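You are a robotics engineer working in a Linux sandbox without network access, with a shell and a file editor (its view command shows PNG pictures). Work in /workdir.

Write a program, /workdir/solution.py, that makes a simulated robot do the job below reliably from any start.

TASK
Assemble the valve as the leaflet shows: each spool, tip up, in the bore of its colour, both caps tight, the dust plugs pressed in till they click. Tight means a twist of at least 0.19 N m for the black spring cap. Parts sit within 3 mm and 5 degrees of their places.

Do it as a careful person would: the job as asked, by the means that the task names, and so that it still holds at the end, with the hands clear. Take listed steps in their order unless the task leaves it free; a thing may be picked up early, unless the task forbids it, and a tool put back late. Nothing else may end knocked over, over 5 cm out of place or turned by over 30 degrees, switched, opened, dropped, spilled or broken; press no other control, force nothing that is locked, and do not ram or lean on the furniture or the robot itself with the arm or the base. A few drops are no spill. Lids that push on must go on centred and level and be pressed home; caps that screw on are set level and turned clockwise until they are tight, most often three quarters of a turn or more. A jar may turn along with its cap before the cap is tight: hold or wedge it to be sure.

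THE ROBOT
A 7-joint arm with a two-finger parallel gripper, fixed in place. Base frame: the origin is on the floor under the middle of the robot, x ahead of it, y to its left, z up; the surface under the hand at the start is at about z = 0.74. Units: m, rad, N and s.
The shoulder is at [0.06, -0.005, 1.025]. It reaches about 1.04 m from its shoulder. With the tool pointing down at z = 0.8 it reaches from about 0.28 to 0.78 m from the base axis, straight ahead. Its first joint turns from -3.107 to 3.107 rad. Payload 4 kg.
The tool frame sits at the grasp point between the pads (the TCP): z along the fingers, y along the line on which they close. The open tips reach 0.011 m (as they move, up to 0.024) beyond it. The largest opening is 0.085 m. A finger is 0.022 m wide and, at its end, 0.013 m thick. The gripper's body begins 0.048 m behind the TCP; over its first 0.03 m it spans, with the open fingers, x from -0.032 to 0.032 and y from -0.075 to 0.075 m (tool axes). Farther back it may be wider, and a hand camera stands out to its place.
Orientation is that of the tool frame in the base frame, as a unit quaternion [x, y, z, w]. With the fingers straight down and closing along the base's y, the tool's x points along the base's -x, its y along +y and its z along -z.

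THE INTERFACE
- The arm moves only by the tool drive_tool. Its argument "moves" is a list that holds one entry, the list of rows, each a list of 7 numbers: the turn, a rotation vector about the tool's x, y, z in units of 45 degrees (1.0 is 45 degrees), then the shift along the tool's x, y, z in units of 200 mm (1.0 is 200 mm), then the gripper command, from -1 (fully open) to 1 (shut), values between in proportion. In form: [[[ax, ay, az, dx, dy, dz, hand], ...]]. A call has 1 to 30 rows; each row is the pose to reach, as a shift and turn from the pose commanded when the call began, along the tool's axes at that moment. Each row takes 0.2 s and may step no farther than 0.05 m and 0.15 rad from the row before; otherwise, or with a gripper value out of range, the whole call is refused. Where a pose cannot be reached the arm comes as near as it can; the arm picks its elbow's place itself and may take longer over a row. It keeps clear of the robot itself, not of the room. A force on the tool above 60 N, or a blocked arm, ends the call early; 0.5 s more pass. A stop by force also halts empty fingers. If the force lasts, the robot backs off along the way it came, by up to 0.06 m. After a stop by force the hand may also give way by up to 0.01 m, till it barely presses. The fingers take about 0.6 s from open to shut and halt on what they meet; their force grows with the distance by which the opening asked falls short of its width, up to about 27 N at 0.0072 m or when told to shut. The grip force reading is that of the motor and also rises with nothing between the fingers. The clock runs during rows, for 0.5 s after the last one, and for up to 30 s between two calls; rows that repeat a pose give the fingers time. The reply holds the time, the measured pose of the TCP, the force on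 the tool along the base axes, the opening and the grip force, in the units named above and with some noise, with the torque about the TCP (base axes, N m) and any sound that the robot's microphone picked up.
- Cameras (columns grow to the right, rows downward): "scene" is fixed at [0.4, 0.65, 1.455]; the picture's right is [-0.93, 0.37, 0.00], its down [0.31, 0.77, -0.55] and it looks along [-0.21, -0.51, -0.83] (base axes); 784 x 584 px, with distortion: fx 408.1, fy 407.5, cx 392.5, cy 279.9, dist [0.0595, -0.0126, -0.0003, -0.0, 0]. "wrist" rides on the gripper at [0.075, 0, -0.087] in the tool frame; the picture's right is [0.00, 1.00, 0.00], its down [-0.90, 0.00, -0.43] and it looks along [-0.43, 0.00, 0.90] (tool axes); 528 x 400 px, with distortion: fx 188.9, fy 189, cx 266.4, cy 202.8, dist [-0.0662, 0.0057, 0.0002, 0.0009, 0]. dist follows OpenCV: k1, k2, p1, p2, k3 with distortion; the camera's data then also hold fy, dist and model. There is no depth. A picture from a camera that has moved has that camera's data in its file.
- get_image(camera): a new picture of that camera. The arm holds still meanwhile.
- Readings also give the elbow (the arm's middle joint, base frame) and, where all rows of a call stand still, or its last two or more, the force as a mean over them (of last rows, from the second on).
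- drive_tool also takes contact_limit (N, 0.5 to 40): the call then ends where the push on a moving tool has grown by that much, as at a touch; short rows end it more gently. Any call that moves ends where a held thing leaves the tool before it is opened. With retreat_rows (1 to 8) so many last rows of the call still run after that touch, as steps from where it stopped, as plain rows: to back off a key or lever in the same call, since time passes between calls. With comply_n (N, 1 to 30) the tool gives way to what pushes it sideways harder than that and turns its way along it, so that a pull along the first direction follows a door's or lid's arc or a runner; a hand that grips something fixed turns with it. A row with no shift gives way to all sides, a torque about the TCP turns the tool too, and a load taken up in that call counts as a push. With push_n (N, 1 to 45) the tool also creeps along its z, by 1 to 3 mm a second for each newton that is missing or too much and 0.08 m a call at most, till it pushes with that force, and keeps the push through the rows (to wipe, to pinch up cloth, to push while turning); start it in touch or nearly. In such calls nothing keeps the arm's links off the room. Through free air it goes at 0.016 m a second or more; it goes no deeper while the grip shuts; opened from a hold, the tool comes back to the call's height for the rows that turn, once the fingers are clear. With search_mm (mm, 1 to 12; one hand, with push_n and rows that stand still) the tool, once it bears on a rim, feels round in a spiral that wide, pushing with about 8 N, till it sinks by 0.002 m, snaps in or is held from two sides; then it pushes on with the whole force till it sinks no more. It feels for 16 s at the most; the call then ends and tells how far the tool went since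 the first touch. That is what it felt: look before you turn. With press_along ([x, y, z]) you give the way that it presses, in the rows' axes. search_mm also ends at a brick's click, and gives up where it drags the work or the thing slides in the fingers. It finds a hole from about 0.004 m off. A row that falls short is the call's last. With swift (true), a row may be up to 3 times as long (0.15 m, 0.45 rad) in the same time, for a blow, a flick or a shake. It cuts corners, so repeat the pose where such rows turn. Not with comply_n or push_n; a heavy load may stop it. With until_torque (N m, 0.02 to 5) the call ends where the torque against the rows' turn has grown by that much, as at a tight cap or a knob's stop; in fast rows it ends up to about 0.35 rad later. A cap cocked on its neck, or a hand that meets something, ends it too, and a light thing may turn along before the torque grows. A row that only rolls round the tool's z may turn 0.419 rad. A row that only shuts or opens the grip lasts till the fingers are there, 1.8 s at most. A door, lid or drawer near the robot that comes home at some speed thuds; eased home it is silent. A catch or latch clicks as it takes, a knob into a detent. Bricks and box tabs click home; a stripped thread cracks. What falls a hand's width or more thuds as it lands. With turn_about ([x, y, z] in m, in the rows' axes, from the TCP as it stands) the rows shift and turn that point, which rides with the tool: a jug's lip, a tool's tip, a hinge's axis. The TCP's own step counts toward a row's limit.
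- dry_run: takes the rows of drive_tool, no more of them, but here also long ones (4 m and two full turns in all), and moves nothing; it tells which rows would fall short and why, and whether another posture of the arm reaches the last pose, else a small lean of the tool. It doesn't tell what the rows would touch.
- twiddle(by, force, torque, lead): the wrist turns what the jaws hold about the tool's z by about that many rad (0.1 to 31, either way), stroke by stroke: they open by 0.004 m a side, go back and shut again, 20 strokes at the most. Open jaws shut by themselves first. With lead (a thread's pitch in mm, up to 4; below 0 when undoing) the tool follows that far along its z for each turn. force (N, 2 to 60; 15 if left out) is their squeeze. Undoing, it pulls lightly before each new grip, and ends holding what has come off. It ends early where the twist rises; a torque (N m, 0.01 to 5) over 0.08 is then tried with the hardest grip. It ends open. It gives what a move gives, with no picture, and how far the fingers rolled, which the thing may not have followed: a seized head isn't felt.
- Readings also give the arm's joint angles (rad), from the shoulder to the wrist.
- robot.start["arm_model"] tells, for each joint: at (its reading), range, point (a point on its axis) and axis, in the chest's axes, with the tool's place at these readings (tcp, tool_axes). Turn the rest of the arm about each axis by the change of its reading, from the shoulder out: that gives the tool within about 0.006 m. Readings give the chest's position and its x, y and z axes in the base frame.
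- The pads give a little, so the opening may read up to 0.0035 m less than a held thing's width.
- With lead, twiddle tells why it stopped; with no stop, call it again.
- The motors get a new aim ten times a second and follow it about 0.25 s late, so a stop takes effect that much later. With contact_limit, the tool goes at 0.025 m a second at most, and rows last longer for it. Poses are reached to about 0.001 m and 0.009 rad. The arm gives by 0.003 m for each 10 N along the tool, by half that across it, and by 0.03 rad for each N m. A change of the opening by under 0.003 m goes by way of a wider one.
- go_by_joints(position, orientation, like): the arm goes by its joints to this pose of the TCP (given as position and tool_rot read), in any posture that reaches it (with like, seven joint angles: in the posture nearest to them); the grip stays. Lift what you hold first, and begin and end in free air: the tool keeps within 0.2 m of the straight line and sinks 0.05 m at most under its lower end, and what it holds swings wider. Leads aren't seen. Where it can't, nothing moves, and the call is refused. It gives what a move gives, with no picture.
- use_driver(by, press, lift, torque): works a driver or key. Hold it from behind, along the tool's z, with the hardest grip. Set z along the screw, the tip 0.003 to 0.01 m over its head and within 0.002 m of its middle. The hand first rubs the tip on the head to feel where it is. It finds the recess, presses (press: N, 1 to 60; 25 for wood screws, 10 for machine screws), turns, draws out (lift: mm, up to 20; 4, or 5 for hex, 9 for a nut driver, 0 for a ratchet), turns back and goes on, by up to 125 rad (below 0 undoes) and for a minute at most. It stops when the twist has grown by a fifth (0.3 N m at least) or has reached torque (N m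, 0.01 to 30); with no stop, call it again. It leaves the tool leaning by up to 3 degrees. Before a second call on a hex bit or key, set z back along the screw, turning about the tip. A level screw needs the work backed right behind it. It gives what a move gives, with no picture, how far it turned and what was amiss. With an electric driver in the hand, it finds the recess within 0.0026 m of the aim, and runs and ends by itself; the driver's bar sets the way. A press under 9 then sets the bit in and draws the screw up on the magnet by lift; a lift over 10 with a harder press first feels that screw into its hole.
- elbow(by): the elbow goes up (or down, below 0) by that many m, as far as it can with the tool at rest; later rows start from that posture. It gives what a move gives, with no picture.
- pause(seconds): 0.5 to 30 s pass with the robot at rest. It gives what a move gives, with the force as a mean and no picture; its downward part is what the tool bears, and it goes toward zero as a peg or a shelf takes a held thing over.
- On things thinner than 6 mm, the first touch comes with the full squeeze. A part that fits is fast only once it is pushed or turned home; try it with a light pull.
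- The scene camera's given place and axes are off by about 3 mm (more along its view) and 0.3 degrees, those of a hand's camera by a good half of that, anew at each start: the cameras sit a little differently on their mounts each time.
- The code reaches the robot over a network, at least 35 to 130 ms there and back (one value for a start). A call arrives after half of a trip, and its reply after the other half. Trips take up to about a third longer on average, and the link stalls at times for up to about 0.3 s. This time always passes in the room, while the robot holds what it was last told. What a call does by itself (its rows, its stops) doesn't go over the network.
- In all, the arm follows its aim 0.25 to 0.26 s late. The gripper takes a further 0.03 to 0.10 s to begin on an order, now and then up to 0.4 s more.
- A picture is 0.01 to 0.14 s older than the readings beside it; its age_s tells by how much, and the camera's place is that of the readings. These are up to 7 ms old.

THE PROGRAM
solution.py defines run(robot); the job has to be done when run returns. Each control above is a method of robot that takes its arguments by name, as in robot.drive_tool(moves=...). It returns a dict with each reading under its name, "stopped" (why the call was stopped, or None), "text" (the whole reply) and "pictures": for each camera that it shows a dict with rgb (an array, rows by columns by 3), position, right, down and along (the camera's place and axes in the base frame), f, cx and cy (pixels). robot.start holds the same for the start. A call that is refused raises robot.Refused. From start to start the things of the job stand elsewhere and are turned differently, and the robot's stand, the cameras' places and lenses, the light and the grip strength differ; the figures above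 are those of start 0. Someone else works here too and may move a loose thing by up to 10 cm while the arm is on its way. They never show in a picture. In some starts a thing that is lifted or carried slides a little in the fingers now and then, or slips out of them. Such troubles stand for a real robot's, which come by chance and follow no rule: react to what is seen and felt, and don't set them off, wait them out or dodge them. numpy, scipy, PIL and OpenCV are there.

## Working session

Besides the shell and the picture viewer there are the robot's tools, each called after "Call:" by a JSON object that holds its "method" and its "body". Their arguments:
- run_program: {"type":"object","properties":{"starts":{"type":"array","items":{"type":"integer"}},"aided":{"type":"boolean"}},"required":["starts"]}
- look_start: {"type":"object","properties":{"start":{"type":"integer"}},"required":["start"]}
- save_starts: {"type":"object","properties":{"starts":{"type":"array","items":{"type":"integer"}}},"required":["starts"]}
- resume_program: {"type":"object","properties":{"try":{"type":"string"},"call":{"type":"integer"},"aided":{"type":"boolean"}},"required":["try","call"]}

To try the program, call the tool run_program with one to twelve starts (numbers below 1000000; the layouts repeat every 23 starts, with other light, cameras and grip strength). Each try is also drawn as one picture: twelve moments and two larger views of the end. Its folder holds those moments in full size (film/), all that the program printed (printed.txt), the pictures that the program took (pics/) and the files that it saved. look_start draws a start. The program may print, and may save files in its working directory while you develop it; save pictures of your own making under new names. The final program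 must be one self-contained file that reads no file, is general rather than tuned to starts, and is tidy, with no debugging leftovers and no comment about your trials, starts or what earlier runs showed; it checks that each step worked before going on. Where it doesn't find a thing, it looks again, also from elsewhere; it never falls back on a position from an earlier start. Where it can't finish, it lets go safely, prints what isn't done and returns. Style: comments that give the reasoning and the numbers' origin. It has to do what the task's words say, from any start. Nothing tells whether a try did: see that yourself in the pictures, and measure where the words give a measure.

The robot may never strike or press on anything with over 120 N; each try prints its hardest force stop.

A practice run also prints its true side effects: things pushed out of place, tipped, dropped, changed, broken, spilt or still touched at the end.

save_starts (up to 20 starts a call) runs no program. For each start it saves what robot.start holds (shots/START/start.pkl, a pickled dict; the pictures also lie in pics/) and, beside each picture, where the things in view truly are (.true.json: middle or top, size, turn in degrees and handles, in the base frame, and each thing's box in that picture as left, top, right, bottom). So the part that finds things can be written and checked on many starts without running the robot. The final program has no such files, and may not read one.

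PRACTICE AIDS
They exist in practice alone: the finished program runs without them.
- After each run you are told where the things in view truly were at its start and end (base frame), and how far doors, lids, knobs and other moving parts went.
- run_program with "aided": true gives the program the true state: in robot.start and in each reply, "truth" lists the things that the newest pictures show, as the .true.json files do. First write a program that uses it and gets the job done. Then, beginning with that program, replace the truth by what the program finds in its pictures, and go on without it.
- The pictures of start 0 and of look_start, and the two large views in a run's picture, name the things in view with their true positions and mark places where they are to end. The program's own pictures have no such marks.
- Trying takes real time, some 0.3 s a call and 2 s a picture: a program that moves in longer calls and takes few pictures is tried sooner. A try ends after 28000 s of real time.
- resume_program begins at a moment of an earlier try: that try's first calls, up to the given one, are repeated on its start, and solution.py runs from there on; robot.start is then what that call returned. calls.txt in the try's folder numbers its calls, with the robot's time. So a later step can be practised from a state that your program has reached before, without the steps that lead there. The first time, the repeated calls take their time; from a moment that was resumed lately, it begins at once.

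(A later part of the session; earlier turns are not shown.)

```bash
cd /workdir && cat src/30_fit.py src/40_valve.py
```

```text
# ---------------------------------------------------------------------------- outlines

CIRCLE = np.array([[np.cos(a), np.sin(a), 0] for a in np.linspace(0, 2 * np.pi, 48, endpoint=False)])
EDGE_NOISE = 0.6                    # px; three times an edge's scatter, as neighbours err alike


def turned(*profile):
    """Points on the circles of a profile, given as (height, radius) in mm."""
    return np.concatenate([CIRCLE * radius + UP * height for height, radius in profile]) / 1000


class Kind:
    """A sort of thing: its colour, its size in mm, and convex pieces that make up its outline."""

    def __init__(self, name, colour, size, pieces=None, hole=()):
        self.name, self.colour, self.hole = name, colour, hole
        self.half = np.array(size) / 2000
        self.radius, self.height = self.half[0], 2 * self.half[2]
        self.round = pieces is not None
        corners = np.array(np.meshgrid(np.linspace(-1, 1, 9), [-1, 1], [0, 2])).reshape(3, -1).T
        self.pieces = pieces or [corners * self.half]


# Profiles are measured from close pictures, from the foot up.  A spool counts as its coloured tip.
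SPOOLS = {colour: Kind(f"{colour} spool", colour, (22, 22, 100), [turned((91.2, 11), (99.5, 11))])
          for colour in BORES}
RING = Kind("wiper ring", "orange", (31, 31, 9),
            [turned((0.3, 14.8), (1, 15.6), (8, 15.6), (8.7, 14.8))],
            hole=(turned((1, 11.2)), turned((8, 11.2))))
SPRING = Kind("spring", "green", (29, 29, 30),
              [turned((0.8, 13.3), (1.8, 14.3), (28.2, 14.3), (29.2, 13.3))])
CAP = Kind("spring cap", "black", (44, 44, 55), [turned((0, 21.7), (52.5, 21.7), (55, 19.2))])
PLUG = Kind("dust plug", "red", (21, 21, 25),
            [turned((0.7, 6), (8.5, 6)), turned((8.5, 10.5), (10.7, 10.5)), turned((10.7, 8), (24.7, 8))])
PALLET = Kind("pallet", "black", (150, 70, 35))
RACK = Kind("rack", "black", (150, 50, 18))


class Part:
    """A thing at a place: the middle of its foot, and axes whose z runs from foot to top."""

    def __init__(self, kind, foot, axes=np.eye(3)):
        self.kind, self.foot, self.axes = kind, np.array(foot, float), axes
        self.axis = axes[:, 2]
        self.middle = self.at(kind.height / 2)
        self.match = 0.0            # share of the outline in sight that lay on edges of its colour
        self.seen = 0.0             # how much outline was in sight, in whole outlines

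    def at(self, height):
        return self.foot + height * self.axis

    def upright(self):
        return self.axis[2] > 0.9

    def box(self):
        return Box(self.middle, self.axes, self.kind.half, self.kind.round)

    def carried(self, origin, axes):
        """The part, known in the frame (origin, axes), in the frame in which these are given."""
        return Part(self.kind, origin + axes @ self.foot, axes @ self.axes)

    def relative_to(self, origin, axes):
        return self.carried(-axes.T @ origin, axes.T)


def contour(view, points):
    """The outline of the points' hull: places on it, their pixels, and outward normals."""
    pixels = view.project(points)
    corners = cv2.convexHull(pixels.astype(np.float32), returnPoints=False)[:, 0]
    loop = np.append(corners, corners[0])
    along = np.append(0, np.cumsum(np.linalg.norm(np.diff(pixels[loop], axis=0), axis=1)))
    marks = np.linspace(0, along[-1], int(np.clip(along[-1] / 1.5, 16, 120)), endpoint=False)
    places = np.stack([np.interp(marks, along, column) for column in points[loop].T], axis=1)
    pixels = view.project(places)
    tangents = np.roll(pixels, -1, axis=0) - np.roll(pixels, 1, axis=0) + 1e-9
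    normals = unit(tangents[:, ::-1] * [1, -1])
    outward = np.sign(np.sum(normals * (pixels - pixels.mean(axis=0))))
    return places, pixels, normals * outward


def depth_in(outline, pixels):
    """How many px each pixel lies inside a contour."""
    _, border, normals = outline
    return np.min(np.sum(border * normals, axis=1) - pixels @ normals.T, axis=1)


def silhouette(view, part):
    """Places on a part's outline in a view and their normals, which point away from the part."""
    pieces, openings = ([contour(view, part.foot + points @ part.axes.T) for points in shapes]
                        for shapes in (part.kind.pieces, part.kind.hole))
    places, normals = [], []
    for piece in pieces:
        free = np.all([depth_in(other, piece[1]) < 0.1 for other in pieces], axis=0)
        places.append(piece[0][free])
        normals.append(piece[2][free])
    # One looks through a hole where its upper and its lower opening overlap.
    for opening, other in zip(openings, openings[::-1]):
        free = depth_in(other, opening[1]) > 0
        places.append(opening[0][free])
        normals.append(-opening[2][free])
    return np.concatenate(places), np.concatenate(normals)


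def adjust(misfit, values, spread):
    """One robust least-squares step on values whose prior is 0 +- spread.

    `misfit` gives px; edges that are far off (other things' edges) lose their weight.
    """
    start = misfit(values)
    slopes = np.stack([(misfit(values + 1e-5 * step) - start) / 1e-5
                       for step in np.eye(len(values))], axis=1)
    change = np.zeros(len(values))
    for tolerance in (4, 2, 1, 0.7, 0.5, 0.5, 0.5):
        weights = 1 / (1 + ((start + slopes @ change) / tolerance) ** 2) / EDGE_NOISE ** 2
        weighted = slopes.T * weights
        change = -np.linalg.solve(weighted @ slopes + np.diag(spread ** -2.0),
                                  weighted @ start + values / spread ** 2)
    return values + change


def fit_part(views, guess, spread, blockers=(), frame=np.eye(3), pivot=None, windows=(5, 3, 2)):
    """Lay a part's outline on the edges in the views.

    `spread` tells how far the guess may be off: three shifts along the axes of `frame` and three
    turns about them through `pivot`.  The outline may also swell by a fraction of a pixel.
    """
    pivot = guess.middle if pivot is None else pivot
    spread = np.append(np.maximum(spread, 1e-6), 0.3)
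    values = np.zeros(7)

    def posed(values):
        spin = turn(frame @ values[3:6])
        return guess.carried(pivot - spin @ pivot + frame @ values[:3], spin)

    def misfit(values):
        part = posed(values)
        return values[6] + np.concatenate([
            np.sum((view.project(part.foot + local @ part.axes.T) - edges) * normals, axis=1)
            for view, local, normals, edges in found])

    views = [view for view in views if view.frames(guess.at(0.9 * guess.kind.height), -20)]
    for window in windows:
        part, found, seen, count = posed(values), [], 0.0, 0
        for view in views:
            places, normals = silhouette(view, part)
            clear = view.shows(places, blockers, part.kind.colour)
            seen, count = seen + clear.mean(), count + clear.sum()
            pixels = view.project(places)
            edges = pixels + view.edges(pixels, normals, part.kind.colour, window)[:, None] * normals
            good = clear & np.isfinite(edges[:, 0])
            found.append((view, (places[good] - part.foot) @ part.axes, normals[good], edges[good]))
        if sum(len(entry[1]) for entry in found) < 6:
            part.seen = seen
            return part
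        values = adjust(misfit, values, spread)
    part = posed(values)
    part.match, part.seen = np.sum(np.abs(misfit(values)) < 0.8) / count, seen
    return part


# ---------------------------------------------------------------------------- the valve

class Valve:
    """Where the valve stands.  `side` is 1 if the ports lie right of the line blue to yellow."""

    def __init__(self, middle, yaw, side=1):
        self.middle, self.yaw, self.side = at_height(middle, 0.0), yaw, side
        self.axes = turn(yaw * UP) * [1, side, 1]

    def place(self, u, v, z):
        return self.middle + np.stack(np.broadcast_arrays(u, v, z), axis=-1) @ self.axes.T

    def local(self, points):
        return (points - self.middle) @ self.axes

    def boxes(self):
        """The body and its two feet with their bolts."""
        return [span_box(low, high, self.middle, self.axes) for low, high in (
            ((-0.075, -0.079, TABLE_Z), (0.075, 0.031, VALVE_TOP)),
            ((-0.099, -0.062, TABLE_Z), (0.099, 0.015, TABLE_Z + 0.014)))]


def peaks(score, least, spacing):
    """Indices of the local maxima over `least`, the best first."""
    top = (score == cv2.dilate(score, np.ones((spacing, spacing)))) & (score > least)
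    return [tuple(index) for index in np.argwhere(top)[np.argsort(-score[top])]]


def spot_valve(view):
    """(score, valve) for the best pair of a blue and a yellow ring at the valve's height."""
    grid = np.stack(np.broadcast_arrays(*np.ogrid[-0.3:1.0:0.002, -0.9:0.9:0.002], VALVE_TOP), axis=-1)
    red, green, blue = cv2.split(view.rgb)
    yellowness = ((red + green) / 2 - blue) / (view.rgb.mean(axis=2) + 0.15)
    radius = np.hypot(*np.mgrid[-18:19, -18:19]) * 0.002
    paint = np.abs(radius - np.mean(PAINT_RADII)) < 0.0022
    beside = np.abs(np.abs(radius - 0.0255) - 0.0065) < 0.002
    score = cv2.filter2D(sample(yellowness, view.project(grid)), -1,
                         paint / paint.sum() - beside / beside.sum())
    best = (0.0, None)
    for first in peaks(-score, 0.03, 9)[:15]:
        for second in peaks(score, 0.03, 9)[:15]:
            span, both = grid[second] - grid[first], min(-score[first], score[second])
            if abs(np.linalg.norm(span) - 0.080) < 0.006 and both > best[0]:
                best = (both, Valve(grid[first] + span / 2, np.arctan2(span[1], span[0])))
    return best


def fit_valve(views, guess, mount, spread, covers=(), windows=(5, 3, 2, 2)):
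    """Fit the valve's place and the hand camera's mount together to the rings and ports.

    `spread` is the doubt in the mount's six values and in the valve's x, y and yaw; views from
    several places and headings tell the two apart.  `covers` are parts that may hide marks.
    Returns the valve, the mount and the share of the marks in sight that lay on edges.
    """
    marks = [((*BORES[colour], PAINT_TOP), radius, colour, outward)
             for colour in BORES for radius, outward in zip(PAINT_RADII, (-1, 1))]
    marks += [((*port, VALVE_TOP), PORT_RADIUS, None, 1) for port in PORTS]
    bulks = [guess.place(*bore, VALVE_TOP) + turned((0, 19), (10, 17)) for bore in BORES.values()]
    bulks += [part.at(np.array([[[0]], [[part.kind.height]]])) + part.kind.radius * CIRCLE @ part.axes.T
              for part in covers]
    values = np.zeros(9)

    def posed(values):
        for view in views:
            view.remount(mount + values[:6])
        return Valve(guess.middle + [*values[6:8], 0], guess.yaw + values[8], guess.side)

    def misfit(values):
        valve = posed(values)
        return np.concatenate([np.sum((view.project(valve.place(*local.T)) - edges) * normals, axis=1)
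                               for view, local, normals, edges in found])

    for window in windows:
        valve, found, count = posed(values), [], 0
        for view in views:
            hidden = [contour(view, bulk.reshape(-1, 3)) for bulk in bulks]
            for centre, radius, colour, outward in marks:
                places, pixels, normals = contour(view, valve.place(*centre) + radius * CIRCLE)
                clear = view.shows(places) & np.all([depth_in(h, pixels) < -1 for h in hidden], axis=0)
                offsets = view.edges(pixels, outward * normals, colour, window)
                good = clear & np.isfinite(offsets) & (colour is not None or window < 3)
                count += clear.sum()
                found.append((view, valve.local(places[good]), normals[good],
                              (pixels + outward * offsets[:, None] * normals)[good]))
        values = adjust(misfit, values, np.maximum(spread, 1e-6))
    match = np.sum(np.abs(misfit(values)) < 0.8) / max(count, 1)
    return posed(values), mount + values[:6], match
```

```bash
cd /workdir && cat src/45_bench.py src/50_arm.py
```

```text
# ---------------------------------------------------------------------------- the bench

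CELL = 0.003                        # of the plan on which things are searched for
STOCK = {SPOOLS["blue"]: 1, SPOOLS["yellow"]: 1, PALLET: 1, RACK: 1, RING: 2, SPRING: 2, PLUG: 3, CAP: 2}
SPOOL_SINK = 0.022                  # a spool stands this deep in its pallet
LEAFLET = (0.420, 0.193, 0.265)     # its width, and how far back and up its top edge lies


def stencil(reach, yaw=0.0):
    """Coordinates of a square patch of the plan, in a frame turned by `yaw`."""
    u, v = np.mgrid[-int(reach / CELL):int(reach / CELL) + 1, -int(reach / CELL):int(reach / CELL) + 1] * CELL
    return u * np.cos(yaw) + v * np.sin(yaw), v * np.cos(yaw) - u * np.sin(yaw)


def mean_over(plan, patch):
    return cv2.filter2D(plan, -1, patch / patch.sum(), borderType=cv2.BORDER_CONSTANT)


def mosaic(views, images, points, blockers, colour=None):
    """The mean of the images at each point over the views that show it, and where any does."""
    values = np.array([sample(image, view.project(points)) for view, image in zip(views, images)])
    clear, lit = np.zeros(values.shape, bool), values.any(axis=0)
    clear[:, lit] = [view.shows(points[lit], blockers, colour) for view in views]
    return np.sum(values * clear, axis=0) / clear.sum(axis=0).clip(1), clear.any(axis=0)


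class Bench:
    """What stands where on the table, as far as the pictures have shown."""

    def __init__(self, valve):
        self.valve = valve
        self.grid = valve.place(*np.ogrid[-0.6:0.6:CELL, -0.3:0.4:CELL], 0.0)
        self.leaflet = []           # its box, if it stands near enough to be seen
        self.bare = None            # where the plan showed nothing but table
        self.loose = []
        self.fitted = []

    def fixtures(self):
        return self.valve.boxes() + self.leaflet

    def obstacles(self, *but):
        necks = [Box(self.valve.place(*bore, VALVE_TOP), np.eye(3),
                     np.array([0.017, 0.017, BOSS_TOP - VALVE_TOP]), True) for bore in BORES.values()]
        return self.fixtures() + necks + [part.box() for part in self.loose + self.fitted
                                          if part not in but]

    def ground(self, points):
        """Height of the level surface under each point."""
        height = np.full(points.shape[:-1], TABLE_Z)
        for box in self.valve.boxes() + [part.box() for part in self.loose if not part.kind.round]:
            over = np.all(np.abs((points - box.centre) @ box.axes)[..., :2] < box.half[:2], axis=-1)
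            height[over] = np.maximum(height[over], box.centre[2] + box.half[2])
        return height

    def missing(self, kind):
        return STOCK[kind] - sum(part.kind is kind for part in self.loose + self.fitted)

    def chart(self, views):
        """Find the bare table and the leaflet's foot: paper and floor are bluer than the table."""
        points, blockers = self.grid + TABLE_Z * UP, self.valve.boxes()
        blueness, known = mosaic(views, [(view.rgb[..., 2] - view.rgb[..., 0]) / (view.hsv[..., 2] + 0.05)
                                         for view in views], points, blockers)
        blueness -= np.median(blueness[known])
        self.bare = known & (np.abs(blueness) < 0.05)
        paper, best = (ramp(blueness, 0.06, 0.06) * known).astype(np.float32), 0.15
        behind = self.valve.local(self.grid)[..., 1] > 0.04
        for yaw in np.radians(np.arange(-24, 25, 1.5)):
            u, v = stencil(0.215, yaw)
            strip = (np.abs(u) < LEAFLET[0] / 2) & (np.abs(v) < 0.010)
            score = behind * (mean_over(2 * paper - known, strip & (v > 0))
                              - mean_over(paper, strip & (v < 0)))
            if score.max() > best:
                best, foot = score.max(), points[np.unravel_index(score.argmax(), score.shape)]
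                slope = turn([-np.arctan2(*LEAFLET[1:]), 0, 0])
                self.leaflet = [span_box((-0.22, -0.005, 0), (0.22, 0.12, np.hypot(*LEAFLET[1:])),
                                         foot, self.valve.axes @ turn(yaw * UP) @ slope)]

    def candidates(self, views, kind):
        """Places where a patch of the kind's colour and size stands out, the best first."""
        spools = [part.foot for part in self.loose if part.kind.colour in BORES]
        if kind is PALLET and len(spools) == 2 and abs(apart(*spools) - 0.070) < 0.005:
            return [(np.mean(spools, axis=0), np.arctan2(*(spools[1] - spools[0])[1::-1]))]
        # A cap's side mirrors the table, so it is sought by its top, like a spool by its tip.
        height = 0.105 if kind.colour in BORES else kind.height if kind is CAP else kind.height / 2
        near = np.any([np.linalg.norm((self.grid - view.origin)[..., :2], axis=-1)
                       < 1.8 * (view.origin[2] - TABLE_Z) for view in views], axis=0)
        points = self.grid[near]
        points[:, 2] = height + (self.ground(points) if kind.round and kind.colour not in BORES else TABLE_Z)
        blockers = self.fixtures() + [part.box() for part in self.loose + self.fitted
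                                      if kind.colour in (part.kind.colour, "black")]
        plan = np.zeros(near.shape, np.float32)
        plan[near] = mosaic(views, [view.tint(kind.colour) for view in views], points,
                            blockers, kind.colour)[0]
        found = []
        for yaw in [0] if kind.round else np.radians(np.arange(0, 180, 6)):
            u, v = stencil(kind.radius + 0.025, yaw)
            out = np.hypot(u, v) - kind.radius if kind.round else \
                np.maximum(np.abs(u) - kind.half[0], np.abs(v) - kind.half[1])
            score = mean_over(plan, out < -0.001) - mean_over(plan, (out > 0.005) & (out < 0.02))
            found += [(score[index], self.grid[index], self.valve.yaw + self.valve.side * yaw)
                      for index in peaks(score, 0.12, 7)[:8]]
        return [entry[1:] for entry in sorted(found, key=lambda entry: -entry[0])[:8]]

    def refit(self, views, part, shift=0.005, lift=0.0005, **options):
        """Fit a thing that stands or lies on the bench near its given place."""
        stands = part.kind.round and abs(part.axis[2]) > 0.9
        frame = np.eye(3) if stands or not part.kind.round else \
            turn(np.arctan2(part.axis[1], part.axis[0]) * UP)
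        tilt = 0.1 if part.kind.round and not stands else 0
        others = [other.box() for other in self.loose + self.fitted
                  if other.kind is not part.kind or apart(other.middle, part.middle) > part.kind.radius]
        if part.kind.colour in BORES or part.foot[2] > TABLE_Z + 0.01:
            others = [box for box in others if box.round]
        fixtures = self.fixtures() if part.middle[2] < VALVE_TOP or part.kind.colour != "black" else []
        return fit_part(views, part, [shift, shift, lift, 0, tilt, 0 if stands else 0.3],
                        fixtures + others, frame, **options)

    def identify(self, views, kind, place, yaw):
        """The pose, upright or not, that best explains the patch at a place."""
        ground = float(self.ground(place)) if kind.round else TABLE_Z
        if kind.colour in BORES and any(part.kind is PALLET and apart(part.foot, place) < 0.05
                                        for part in self.loose):
            ground = TABLE_Z + PALLET.height - SPOOL_SINK
        lift = (0.01 if len(views) > 1 else 0.001) if kind.round else 0
        best = self.refit(views, Part(kind, at_height(place, ground), turn(yaw * UP)), 0.01, lift,
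                          windows=(8, 5, 3, 2))
        if best.match < 0.85 and kind in (SPRING, CAP, PLUG):
            others = [turn(azimuth * UP) @ turn([0, np.radians(95 if kind is PLUG else 90), 0])
                      for azimuth in np.radians(np.arange(0, 360 if kind is PLUG else 180, 30))]
            for axes in others + [turn([np.pi, 0, 0])] * (kind is PLUG):
                middle = at_height(place, ground + (kind.radius if axes[2, 2] > -0.9 else kind.height / 2))
                other = self.refit(views, Part(kind, middle - axes[:, 2] * kind.height / 2, axes), 0.01, 0.002)
                if other.match > best.match + (0.1 if best.upright() else 0) and other.seen > 0.4:
                    best = other
        return best

    def search(self, views):
        """Look in the views for whatever has no known place."""
        for kind in STOCK:
            if self.missing(kind) <= 0:
                continue
            tried, found = [], []
            for place, yaw in self.candidates(views, kind):
                if all(apart(place, other) > 0.012 for other in tried):
                    part = self.identify(views, kind, place, yaw)
                    tried.append(place)
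                    if part.match > 0.55 and part.seen > 0.4:
                        found.append(part)
                        tried.append(part.middle)
                if sum(part.match > 0.75 and part.seen > 0.9 for part in found) >= self.missing(kind):
                    break
            for part in sorted(found, key=lambda part: -part.match * min(part.seen, 1)):
                if self.missing(kind) > 0 and all(
                        other.kind is not kind or apart(other.middle, part.middle) > kind.radius
                        for other in self.loose + self.fitted):
                    self.loose.append(part)

    def update(self, views):
        """Follow what the views show: keep what stands where it stood, and seek the rest."""
        for part in list(self.loose):
            now = self.refit(views, part, 0.003, windows=(4, 2))
            if now.seen > 0.5 and now.match < 0.35:
                self.loose.remove(part)
            elif now.seen > 0.3 and now.match > 0.5 and any(
                    apart(view.origin, part.middle) < 0.2 for view in views):
                part.__init__(part.kind, now.foot, now.axes)
        self.search(views)


# ---------------------------------------------------------------------------- the arm

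class Arm:
    """Turns goals in the base frame into rows, and keeps track of the commanded pose."""

    def __init__(self, robot):
        self.robot = robot
        self.reply = robot.start
        self.aim, self.aim_axes = self.pose()
        self.opening = FULL_OPENING

    def pose(self):
        return (np.array(self.reply["position"], float),
                Rotation.from_quat(self.reply["tool_rot"]).as_matrix())

    def force(self):
        return np.array(self.reply.get("mean force", self.reply["wrist_force"]), float)

    def drive(self, poses, **options):
        """Run through poses (point, axes), one row each.  True if nothing stopped the arm."""
        command = float(np.clip(1 - 2 * self.opening / FULL_OPENING, -1, 1))
        for first in range(0, len(poses), 30):
            part = poses[first:first + 30]
            rows = [[*(turn_between(self.aim_axes, axes) / (np.pi / 4)).tolist(),
                     *(self.aim_axes.T @ (point - self.aim) / 0.2).tolist(), command]
                    for point, axes in part]
            self.reply = self.robot.drive_tool(moves=[rows], **options)
            point, axes = self.pose()
            goal, goal_axes = part[-1]
            stop = self.reply["stopped"]
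            if stop and "row's line" in stop:
                # After a touch the aim lies on the line of travel, level with the tool.
                way = unit(goal - self.aim + 1e-9)
                self.aim = self.aim + way * ((point - self.aim) @ way)
                self.aim_axes = axes if np.linalg.norm(turn_between(axes, self.aim_axes)) > 0.02 \
                    else self.aim_axes
                return False
            if stop or np.linalg.norm(point - goal) > 0.015:
                self.aim, self.aim_axes = point, axes
                return False
            self.aim, self.aim_axes = goal, goal_axes
        return True

    def line(self, point, axes=None, step=0.03, rest=0, **options):
        """Go straight to a pose in rows of `step`, then stand still for `rest` rows."""
        axes = self.aim_axes if axes is None else axes
        shift, spin = point - self.aim, turn_between(self.aim_axes, axes)
        count = int(np.ceil(max(np.linalg.norm(shift) / step, np.linalg.norm(spin) / 0.12, 0.5)))
        poses = [(self.aim + shift * t, self.aim_axes @ turn(spin * t))
                 for t in np.arange(1, count + 1) / count]
        return self.drive(poses + poses[-1:] * rest, **options)

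    def travel(self, point, heading, lean=0.0, height=0.0, rest=0):
        """Rise to `height`, cross over to the pose and come down on it.

        The heading is blended as the last joint's angle, so that joint never meets its end.
        Start and end are eased, which spares a held part and lets the arm settle sooner.
        """
        start = self.aim
        start_heading, start_lean = heading_and_lean(self.aim_axes)
        joint = self.reply["joint angles"][6]
        start_swing = joint + wrap(swing(start, start_heading) - joint)
        corners = np.array([
            [*start, start_swing, start_lean],
            [*start[:2], max(start[2], height), start_swing, start_lean],
            [*point[:2], max(point[2], height), swing(point, heading), lean],
            [*point, swing(point, heading), lean]])
        # Rows may be 0.05 m and 0.15 rad long; the bearing's own change takes up the rest.
        rows = np.max(np.abs(np.diff(corners, axis=0)) / [0.026, 0.026, 0.026, 0.11, 0.07], axis=1)
        marks = np.concatenate([[0], np.cumsum(np.ceil(rows - 0.05).clip(1e-6))])
        times = np.unique(np.concatenate([np.arange(1, marks[-1]), [0.3, marks[-1] - 0.3]]).clip(0))
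        poses, last = [], (self.aim, self.aim_axes)
        for t in [*times, marks[-1]]:
            *place, spin, tilt = [np.interp(t, marks, column) for column in corners.T]
            axes = tool_axes(bearing(place) + SWING_MIDDLE + spin, tilt)
            place = within_reach(np.array(place), axes)
            shift, twist = place - last[0], turn_between(last[1], axes)
            count = int(max(np.linalg.norm(shift) / 0.048, np.linalg.norm(twist) / 0.145)) + 1
            poses += [(last[0] + shift * k / count, last[1] @ turn(twist * k / count))
                      for k in range(1, count + 1)]
            last = (place, axes)
        return self.drive(poses + poses[-1:] * rest)

    def set_opening(self, opening):
        """Open or shut the fingers on the spot; the call lasts till they are there."""
        self.opening = opening
        self.drive([(self.aim, self.aim_axes)])
        return self.reply["grip_width"]

    def centre(self, point, axes=None, lever=np.zeros(3), tolerance=0.0003, tries=5):
        """Bring a point that rides on the tool, `lever` from the TCP, over `point`.

        The joints stick and slip by up to a millimetre, but the readings show what is left.
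        """
        axes = self.aim_axes if axes is None else axes
        self.line(point - axes @ lever, axes, step=0.006, rest=1)
        for _ in range(tries):
            tcp, now = self.pose()
            miss = point - tcp - now @ lever
            if np.hypot(*miss[:2]) < tolerance and abs(miss[2]) < 0.001:
                break
            self.line(self.aim + 0.8 * miss, rest=1)
```

```bash
cd /workdir && cat src/60_plan.py src/70_job.py dev/wrap.py
```

```text
# ---------------------------------------------------------------------------- grips

# Where the pads take each kind: its width there, and the heights over its foot at which the tips
# may end, the best first.  They leave room for the seat: a spool sinks 74 mm into its bore, and a
# plug's tips stay over its flange.
HOLDS = {SPOOLS["blue"]: (0.022, [0.077]), SPOOLS["yellow"]: (0.022, [0.077]),
         RING: (0.031, [0.002, 0.0045]), SPRING: (0.029, [0.005, 0.017]),
         CAP: (0.044, [0.026, 0.036]), PLUG: (0.016, [0.012, 0.016])}
PAD_HALF_WIDTH = 0.011
LEANS = np.radians([0, -7, 7, -14, 14, -21, 21, -28, 28, -35, 35])
SWINGS = np.linspace(-SWING_LIMIT, SWING_LIMIT, 37)

Grip = namedtuple("Grip", "point heading lean opening room")


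@lru_cache(maxsize=None)
def hand_skin(opening):
    """Points on the hand's boxes, 4 mm apart on the pads and 10 mm elsewhere."""
    points = []
    for index, box in enumerate(hand_boxes(opening)):
        counts = np.ceil(2 * box.half / (0.004 if index < 2 else 0.010)).astype(int) + 1
        grid = np.stack(np.meshgrid(*(np.linspace(-1, 1, n) for n in counts)), axis=-1).reshape(-1, 3)
        points.append(box.centre + grid[np.abs(grid).max(axis=1) == 1] * box.half)
    points = np.concatenate(points)
    return points[points[:, 2] > -0.18]


def room_for_hand(point, axes, opening, obstacles):
    """The least distance from the hand to anything.

    Everything here is widest at its foot, so the way straight down to a pose has no less room.
    """
    skin = hand_skin(round(opening, 3))
    points = point + skin @ axes.T
    room = points[skin[:, 2] < -0.02, 2].min() - TABLE_Z
    for box in obstacles:
        if box_distance(box, point) < 0.2:
            room = min(room, box_distance(box, points).min())
    return room


def reachable(point, axes):
    """Whether the arm gets to a pose, neither stretched nor folded to its limits."""
    wrist = point - WRIST_BEHIND_TCP * axes[:, 2] - SHOULDER
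    return np.linalg.norm(wrist) < WRIST_REACH and np.hypot(*wrist[:2]) > WRIST_NEAREST


def roomiest(choices, obstacles):
    """Of (cost, point, heading, lean, opening), the cheapest once want of room is priced in."""
    best, least = None, np.inf
    for cost, point, heading, lean, opening in sorted(choices, key=lambda choice: choice[0]):
        if cost >= least:
            break
        axes = tool_axes(heading, lean)
        if reachable(point, axes) and reachable(point + 0.05 * UP, axes):
            room = room_for_hand(point, axes, opening, obstacles)
            # Room counts up to 8 mm, and far more below the 2.5 mm that the arm may stray.
            cost += 150 * max(0.008 - room, 0) + 1500 * max(0.0025 - room, 0)
            if cost < least:
                best, least = Grip(point, heading, lean, opening, room), cost
    return best


def plan_grip(part, obstacles):
    """How to take an upright part: fingers down if there is room and reach, else leaning."""
    width, heights = HOLDS[part.kind]
    choices = []
    for lean, spin, (rank, height), offset, gap in product(
            LEANS, SWINGS, enumerate(heights), (0, -0.005, 0.005), (0.008, 0.003)):
        if lean and offset:
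            continue
        heading = bearing(part.foot) + SWING_MIDDLE + spin
        # A leaning pad meets the part near its lower corner, so that it still covers some height.
        offset += 0.75 * PAD_HALF_WIDTH * np.sin(2 * lean)
        rise = height + (PAD_HALF_WIDTH - abs(offset)) * abs(np.sin(lean))
        point = part.at(rise) - tool_axes(heading, lean) @ [offset, 0, tip_reach(width)]
        cost = 4 * abs(lean) + 0.15 * abs(spin) + 0.8 * rank + 0.5 * (gap < 0.005) + 0.9 * bool(offset and not lean)
        choices.append((cost, point, heading, lean, min(width + 2 * gap, FULL_OPENING)))
    return roomiest(choices, obstacles)


def plan_placing(held, foot, obstacles):
    """How to hold the hand so that a held part, known in the tool's frame, stands at `foot`."""
    lean = -np.arctan2(held.axis[0], -held.axis[2])
    choices = []
    for spin in SWINGS:
        heading = bearing(foot) + SWING_MIDDLE + spin
        choices.append((0.15 * abs(spin), foot - tool_axes(heading, lean) @ held.foot, heading, lean,
                        HOLDS[held.kind][0] + 0.010))
    return roomiest(choices, obstacles)


# ---------------------------------------------------------------------------- the job

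CLEAR_HEIGHT = 0.897                # 1 cm over a cap that rests on its thread, the tallest thing here

# Places of the hand camera in the valve's frame (u, v, z), its heading against u and its lean.
# The high ones show the table; the low ones, turned a quarter apart, calibrate the camera.
OVERVIEWS = [(0.25, 0.02, 1.11, -90, -0.05), (0.0, -0.11, 1.08, -90, -0.25), (-0.25, 0.02, 1.11, -90, -0.05)]
CLOSE_VIEWS = [(-0.07, -0.05, 0.99, 15, 0), (-0.02, 0.0, 0.97, -55, 0),
               (0.02, 0.07, 0.99, -125, 0), (0.06, -0.05, 0.98, -195, 0)]

# For each kind, the height of its foot when it meets its seat's mouth and when it is home.
SEATS = {SPOOLS["blue"]: (BOSS_TOP, 0.761), SPOOLS["yellow"]: (BOSS_TOP, 0.761),
         RING: (0.861, BOSS_TOP), SPRING: (0.861, 0.844), CAP: (0.874, 0.831), PLUG: (VALVE_TOP, 0.8165)}
STEPS = [(SPOOLS[colour], bore) for colour, bore in BORES.items()] \
    + [(kind, bore) for kind in (RING, SPRING, CAP) for bore in BORES.values()] \
    + [(PLUG, port) for port in PORTS]


class Trouble(Exception):
    """A step didn't work; the text says what was seen or felt."""


class Job:
    def __init__(self, robot):
        self.robot, self.arm = robot, Arm(robot)
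        self.mount = np.zeros(6)
        self.bench = None
        self.held = None            # the part in the fingers, in the tool's frame
        origin, axes = View(robot.start["pictures"]["wrist"]).given
        tcp, tool = self.arm.pose()
        self.camera_place, self.camera_axes = (origin - tcp) @ tool, tool.T @ axes

    # ---- looking

    def look(self):
        """A picture from the hand; the tool's pose in it follows from the camera's."""
        view = View(self.robot.get_image(camera="wrist")["pictures"]["wrist"], self.mount)
        axes = view.given[1] @ self.camera_axes.T
        view.hold(view.given[0] - axes @ self.camera_place, axes, self.arm.reply["grip_width"])
        return view

    def look_from(self, valve, u, v, z, heading, lean):
        heading = valve.yaw + valve.side * np.radians(heading)
        camera = valve.place(u, v, z)
        heading -= swing(camera, heading) - np.clip(swing(camera, heading), -SWING_LIMIT, SWING_LIMIT)
        self.arm.travel(camera - tool_axes(heading, lean) @ self.camera_place, heading, lean,
                        CLEAR_HEIGHT + 0.025, rest=3)
        return self.look()

    def survey(self):
        """Find the valve, calibrate the hand camera on it, and chart the table."""
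        score, valve = max((spot_valve(View(picture)) for picture in self.robot.start["pictures"].values()),
                           key=lambda found: found[0])
        self.arm.set_opening(FULL_OPENING)
        views = [self.look_from(valve, *OVERVIEWS[0])]
        self.arm.reply = self.robot.elbow(by=0.2)
        views += [self.look_from(valve, *place) for place in OVERVIEWS[1:]]
        valve = spot_valve(views[1])[1]
        views += [self.look_from(valve, *place) for place in CLOSE_VIEWS]
        spread = [0.002] * 3 + [0.003] * 3 + [0.01, 0.01, 0.05]
        valve, mount, _ = fit_valve(views[3:], valve, self.mount, spread)
        valve, self.mount, match = fit_valve(views, valve, mount, spread)
        self.bench = Bench(valve)
        self.bench.chart(views)
        self.bench.search(views)

    # ---- taking

    def take(self, kind):
        """Grip a loose part of that kind and lift it."""
        arm, bench = self.arm, self.bench
        for _ in range(4):
            parts = [part for part in bench.loose if part.kind is kind and part.upright()]
            if not parts:
                raise Trouble(f"no {kind.name} in sight")
            part = min(parts, key=lambda part: apart(part.foot, bench.valve.middle))
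            grip = plan_grip(part, bench.obstacles(part))
            arm.opening = grip.opening
            above = at_height(grip.point, max(CLEAR_HEIGHT, grip.point[2] + 0.05))
            arm.travel(above, grip.heading, grip.lean, CLEAR_HEIGHT + 0.025, rest=3)
            before = part.foot
            bench.update([self.look()])
            if part in bench.loose and apart(part.foot, before) < 0.004:
                break
        else:
            raise Trouble(f"the {kind.name} wasn't where it had been seen")
        point = grip.point + part.foot - before
        axes = tool_axes(grip.heading, grip.lean)
        poses = [(within_reach(at_height(point, z), axes), axes)
                 for z in np.arange(arm.aim[2] - 0.01, point[2] + 0.012, -0.01)]
        if not arm.drive(poses, contact_limit=6):
            raise Trouble("the hand touched something on its way down")
        arm.centre(point + 0.012 * UP, tolerance=0.0007, tries=2) if False else None
        if not arm.line(point, step=0.004, contact_limit=6):
            raise Trouble("the hand touched something on its way down")
        arm.centre(point, tolerance=0.0006, tries=3)
        width = arm.set_opening(0.0)
        if abs(width - HOLDS[kind][0]) > 0.005:
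            raise Trouble(f"the fingers shut to {width} m")
        view = self.look()
        held = part.relative_to(view.tcp, view.tool)
        held = Part(kind, held.foot * [1, 0, 1], held.axes)
        self.held = self.measure(view, held, [0.002, 0.0005, 0.0002, 0, 0, 0])
        bench.loose.remove(part)
        arm.line(arm.aim + 0.03 * UP, step=0.005)

    def measure(self, view, held, spread):
        """The held part in the tool's frame, as a picture shows it."""
        part = held.carried(view.tcp, view.tool)
        heading = heading_and_lean(view.tool)[0]
        frame = turn(heading * UP)
        pivot = view.tcp + 0.012 * view.tool[:, 2]
        now = fit_part([view], part, spread, frame=frame, pivot=pivot)
        held = now.relative_to(view.tcp, view.tool)
        held.match, held.seen = now.match, now.seen
        return held

    # ---- fitting

    def carry(self, foot):
        """Bring the held part over its seat."""
        arm = self.arm
        grip = plan_placing(self.held, foot, self.bench.obstacles())
        drop = -(tool_axes(grip.heading, grip.lean) @ self.held.foot)[2]
        mouth = SEATS[self.held.kind][0]
        arm.travel(at_height(grip.point, mouth + 0.012 + drop), grip.heading, grip.lean,
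                   CLEAR_HEIGHT + max(drop, 0.025), rest=3)

    def foot_now(self):
        return self.held.carried(*self.arm.pose()).foot

    def ease_down(self, z, tare, limit=3.0, step=0.0007):
        """Lower the held part's foot to z in small steps, giving way to what pushes it aside."""
        arm = self.arm
        blocked = 0
        for _ in range(40):
            push = arm.force() - tare
            if self.foot_now()[2] < z:
                return True
            aside = push * [1, 1, 0]
            give = 0.0001 * aside if np.linalg.norm(aside) > 0.8 else np.zeros(3)
            blocked += push[2] > limit
            if blocked >= 3 or (push[2] > limit and not give.any()):
                return False
            arm.line(arm.aim + give - (push[2] <= limit) * step * UP, rest=3)
        return False

    def fit(self, kind, place):
        arm, bench = self.arm, self.bench
        mouth, home = SEATS[kind]
        self.carry(bench.valve.place(*place, home))
        for attempt in range(6):
            view = self.look()
            self.held = self.measure(view, self.held, [0.0003, 0.0003, 0.001, 0, 0.01, 0])
            valve, _, match = fit_valve([view], bench.valve, self.mount, [0] * 6 + [0.0004, 0.0004, 0],
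                                        bench.fitted + [self.held.carried(view.tcp, view.tool)], (3, 2))
            heading = heading_and_lean(arm.aim_axes)[0]
            axes = tool_axes(heading, -np.arctan2(self.held.axis[0], -self.held.axis[2]))
            offset = turn(heading * UP) @ [[0, 0, 0], [0, 0, 0], [0.0008, 0, 0], [-0.0008, 0, 0], [0, 0.0008, 0], [0, -0.0008, 0]][attempt]
            self.target = valve.place(*place, mouth)
            arm.centre(self.target + offset + 0.0015 * UP, axes, self.held.foot)
            arm.line(arm.aim, rest=4)
            tare = arm.force()
            if self.ease_down(mouth - 0.003, tare):
                break
            arm.line(arm.aim + 0.012 * UP, step=0.004, rest=2)
        else:
            raise Trouble(f"the {kind.name} didn't go in")
        for _ in range(3):
            rest = self.foot_now()[2] - home - 0.002
            if rest > 0.001 and not arm.line(arm.aim - rest * UP, step=0.003, contact_limit=4):
                self.ease_down(self.foot_now()[2] - 0.003, tare, 5)
        self.ease_down(home - 0.003, tare, 25 if kind is PLUG else 4)
        if kind is CAP:
            self.screw(place)
        arm.set_opening(HOLDS[kind][0] + 0.010)
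        self.held = None
        arm.line(at_height(arm.aim, max(CLEAR_HEIGHT + 0.025, arm.aim[2] + 0.035)), step=0.008, rest=2)
        view = self.look()
        part = fit_part([view], Part(kind, valve.place(*place, home)), [0.001, 0.001, 0.003, 0, 0, 0])
        bench.fitted.append(Part(kind, bench.valve.place(*place, home)))
        self.result = part

    def screw(self, place):
        arm = self.arm
        for _ in range(3):
            arm.reply = self.robot.twiddle(by=12, force=25, torque=0.3, lead=2)
            arm.aim, arm.aim_axes = arm.pose()
            self.twiddled(arm.reply)
            if arm.reply["stopped"]:
                break

    def twiddled(self, reply):
        pass

    def run(self):
        self.survey()
        for kind, place in STEPS:
            self.take(kind)
            self.fit(kind, place)


def run(robot):
    Job(robot).run()


# ======== dev logging (never in the final file)
import pickle, traceback, functools, time as _time
np.set_printoptions(suppress=True, precision=2, linewidth=200)
_LOG = []; _N = [0]; _J = [None]; _DEPTH = [0]
def log(*a):
    j = _J[0]
    _LOG.append(f"{j.arm.reply['clock'] if j else 0:6.1f} " + ' '.join(str(x) for x in a))
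def _fmt(x):
    if isinstance(x, Part): return f"<{x.kind.name} {x.foot*1e3} ax{x.axis[:2]*1e3} m{x.match:.2f} s{x.seen:.2f}>"
    if isinstance(x, Kind): return x.name
    if isinstance(x, View): return f"pic{getattr(x,'n','')}"
    if isinstance(x, Valve): return f"<valve {x.middle[:2]*1e3} {np.degrees(x.yaw):.2f}>"
    if isinstance(x, Grip): return f"<grip {x.point*1e3} sw{np.degrees(swing(x.point,x.heading)):.0f} lean{np.degrees(x.lean):.1f} op{x.opening*1e3:.0f} room{x.room*1e3:.1f}>"
    if isinstance(x, np.ndarray): return str(x*1e3) if x.size < 7 else '..'
    if isinstance(x, (float, np.floating)): return f"{x:.4f}"
    if isinstance(x, (tuple, list)): return '(' + ','.join(_fmt(y) for y in x[:8] if not isinstance(y, Box)) + ')'
    return str(x)[:60] if isinstance(x, (int, bool, str, np.bool_, type(None))) else ''
def _wrap(owner, name, enter=False):
    f = getattr(owner, name, None) if owner else globals().get(name)
    if f is None: return
    def g(*a, **k):
        if enter: log('>>', name, *[_fmt(x) for x in a])
        try: r = f(*a, **k)
        except Exception as e:
            log('!!', name, repr(e)); raise
        if r is not None or not enter: log('  ', name, '->', _fmt(r))
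        return r
    setattr(owner, name, g) if owner else globals().__setitem__(name, g)
class _Robot:
    def __init__(s, r): s._r = r; s.start = r.start; s.Refused = r.Refused; s.truth = r.start.get('truth'); s.pic = None
    def __getattr__(s, name):
        def call(**k):
            r = getattr(s._r, name)(**k)
            if r.get('truth'): s.truth = r['truth']
            if name == 'get_image': s.pic = list(r['pictures'].values())[0]
            elif name != 'drive_tool': log(name, k, '|', r['stopped'], '|', _extra(r), r.get('position'))
            return r
        return call
def _extra(r):
    known = ('clock','position','tool_rot','wrist_force','torque','grip_width','grip_force','joint','elbow','chest','stopped','mean force','truth')
    return ' | '.join(l for l in r['text'].split('\n') if not l.startswith(known))[:400]
_drive = Arm.drive
def _d(self, poses, **k):
    ok = _drive(self, poses, **k); j = _J[0]; p, R = self.pose(); r = self.reply
    ft = ''
    if j and j.held is not None and getattr(j, 'target', None) is not None and apart(p, j.target) < 0.07:
        h = turn(heading_and_lean(R)[0] * UP); ft = f"foot{(j.held.carried(p, R).foot - j.target) @ h * 1e3} Fh{self.force() @ h}"
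    log(f"     d{len(poses)}", k or '', f"z{p[2]:.4f} err{(p-poses[-1][0])*1e3 if poses else ''}" , ft or f"F{self.force()}", f"w{r['grip_width']}", (r['stopped'] or '')[:50], _extra(r))
    return ok
Arm.drive = _d
_look = Job.look
def _l(self):
    v = _look(self); v.n = _N[0]; _N[0] += 1; log('   pic', v.n)
    pickle.dump({'pic': self.robot.pic, 'r': self.arm.reply, 'truth': self.robot.truth, 'mount': self.mount, 'tool': (v.tcp, v.tool),
                 'held': None if self.held is None else (self.held.kind.name, self.held.foot, self.held.axes),
                 'valve': self.bench and (self.bench.valve.middle, self.bench.valve.yaw), 'leaflet': self.bench and [tuple(b) for b in self.bench.leaflet],
                 'loose': self.bench and [(p.kind.name, p.foot, p.axes) for p in self.bench.loose],
                 'fitted': self.bench and [(p.kind.name, p.foot, p.axes) for p in self.bench.fitted]}, open(f'{v.n:03d}.pkl', 'wb'))
    return v
Job.look = _l
for _n in ('plan_grip', 'plan_placing', 'fit_valve', 'plan_upending', 'plan_parking'): _wrap(None, _n)
for _n in [n for n in vars(Job) if not n.startswith('_') and n not in ('look', 'look_from', 'foot_now', 'run', 'twiddled', 'push')]:
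    _wrap(Job, _n, enter=_n not in ('measure',))
_search = Bench.search
def _s(self, views):
    before = list(self.loose); _search(self, views)
    for p in self.loose:
        if p not in before: log('   found', _fmt(p))
    m = [k.name for k in STOCK if self.missing(k) > 0]
    if m: log('   missing', m)
Bench.search = _s
_init = Job.__init__
def _i(self, robot): _init(self, robot); _J[0] = self
Job.__init__ = _i
_run = run
def run(robot):
    t = _time.time(); c = _time.process_time(); R = _Robot(robot)
    try: _run(R)
    except Exception:
        log(traceback.format_exc()); print(traceback.format_exc()[-700:])
    finally:
        log('real', round(_time.time() - t), 'cpu', round(_time.process_time() - c))
        open('log.txt', 'w').write('\n'.join(_LOG))
```

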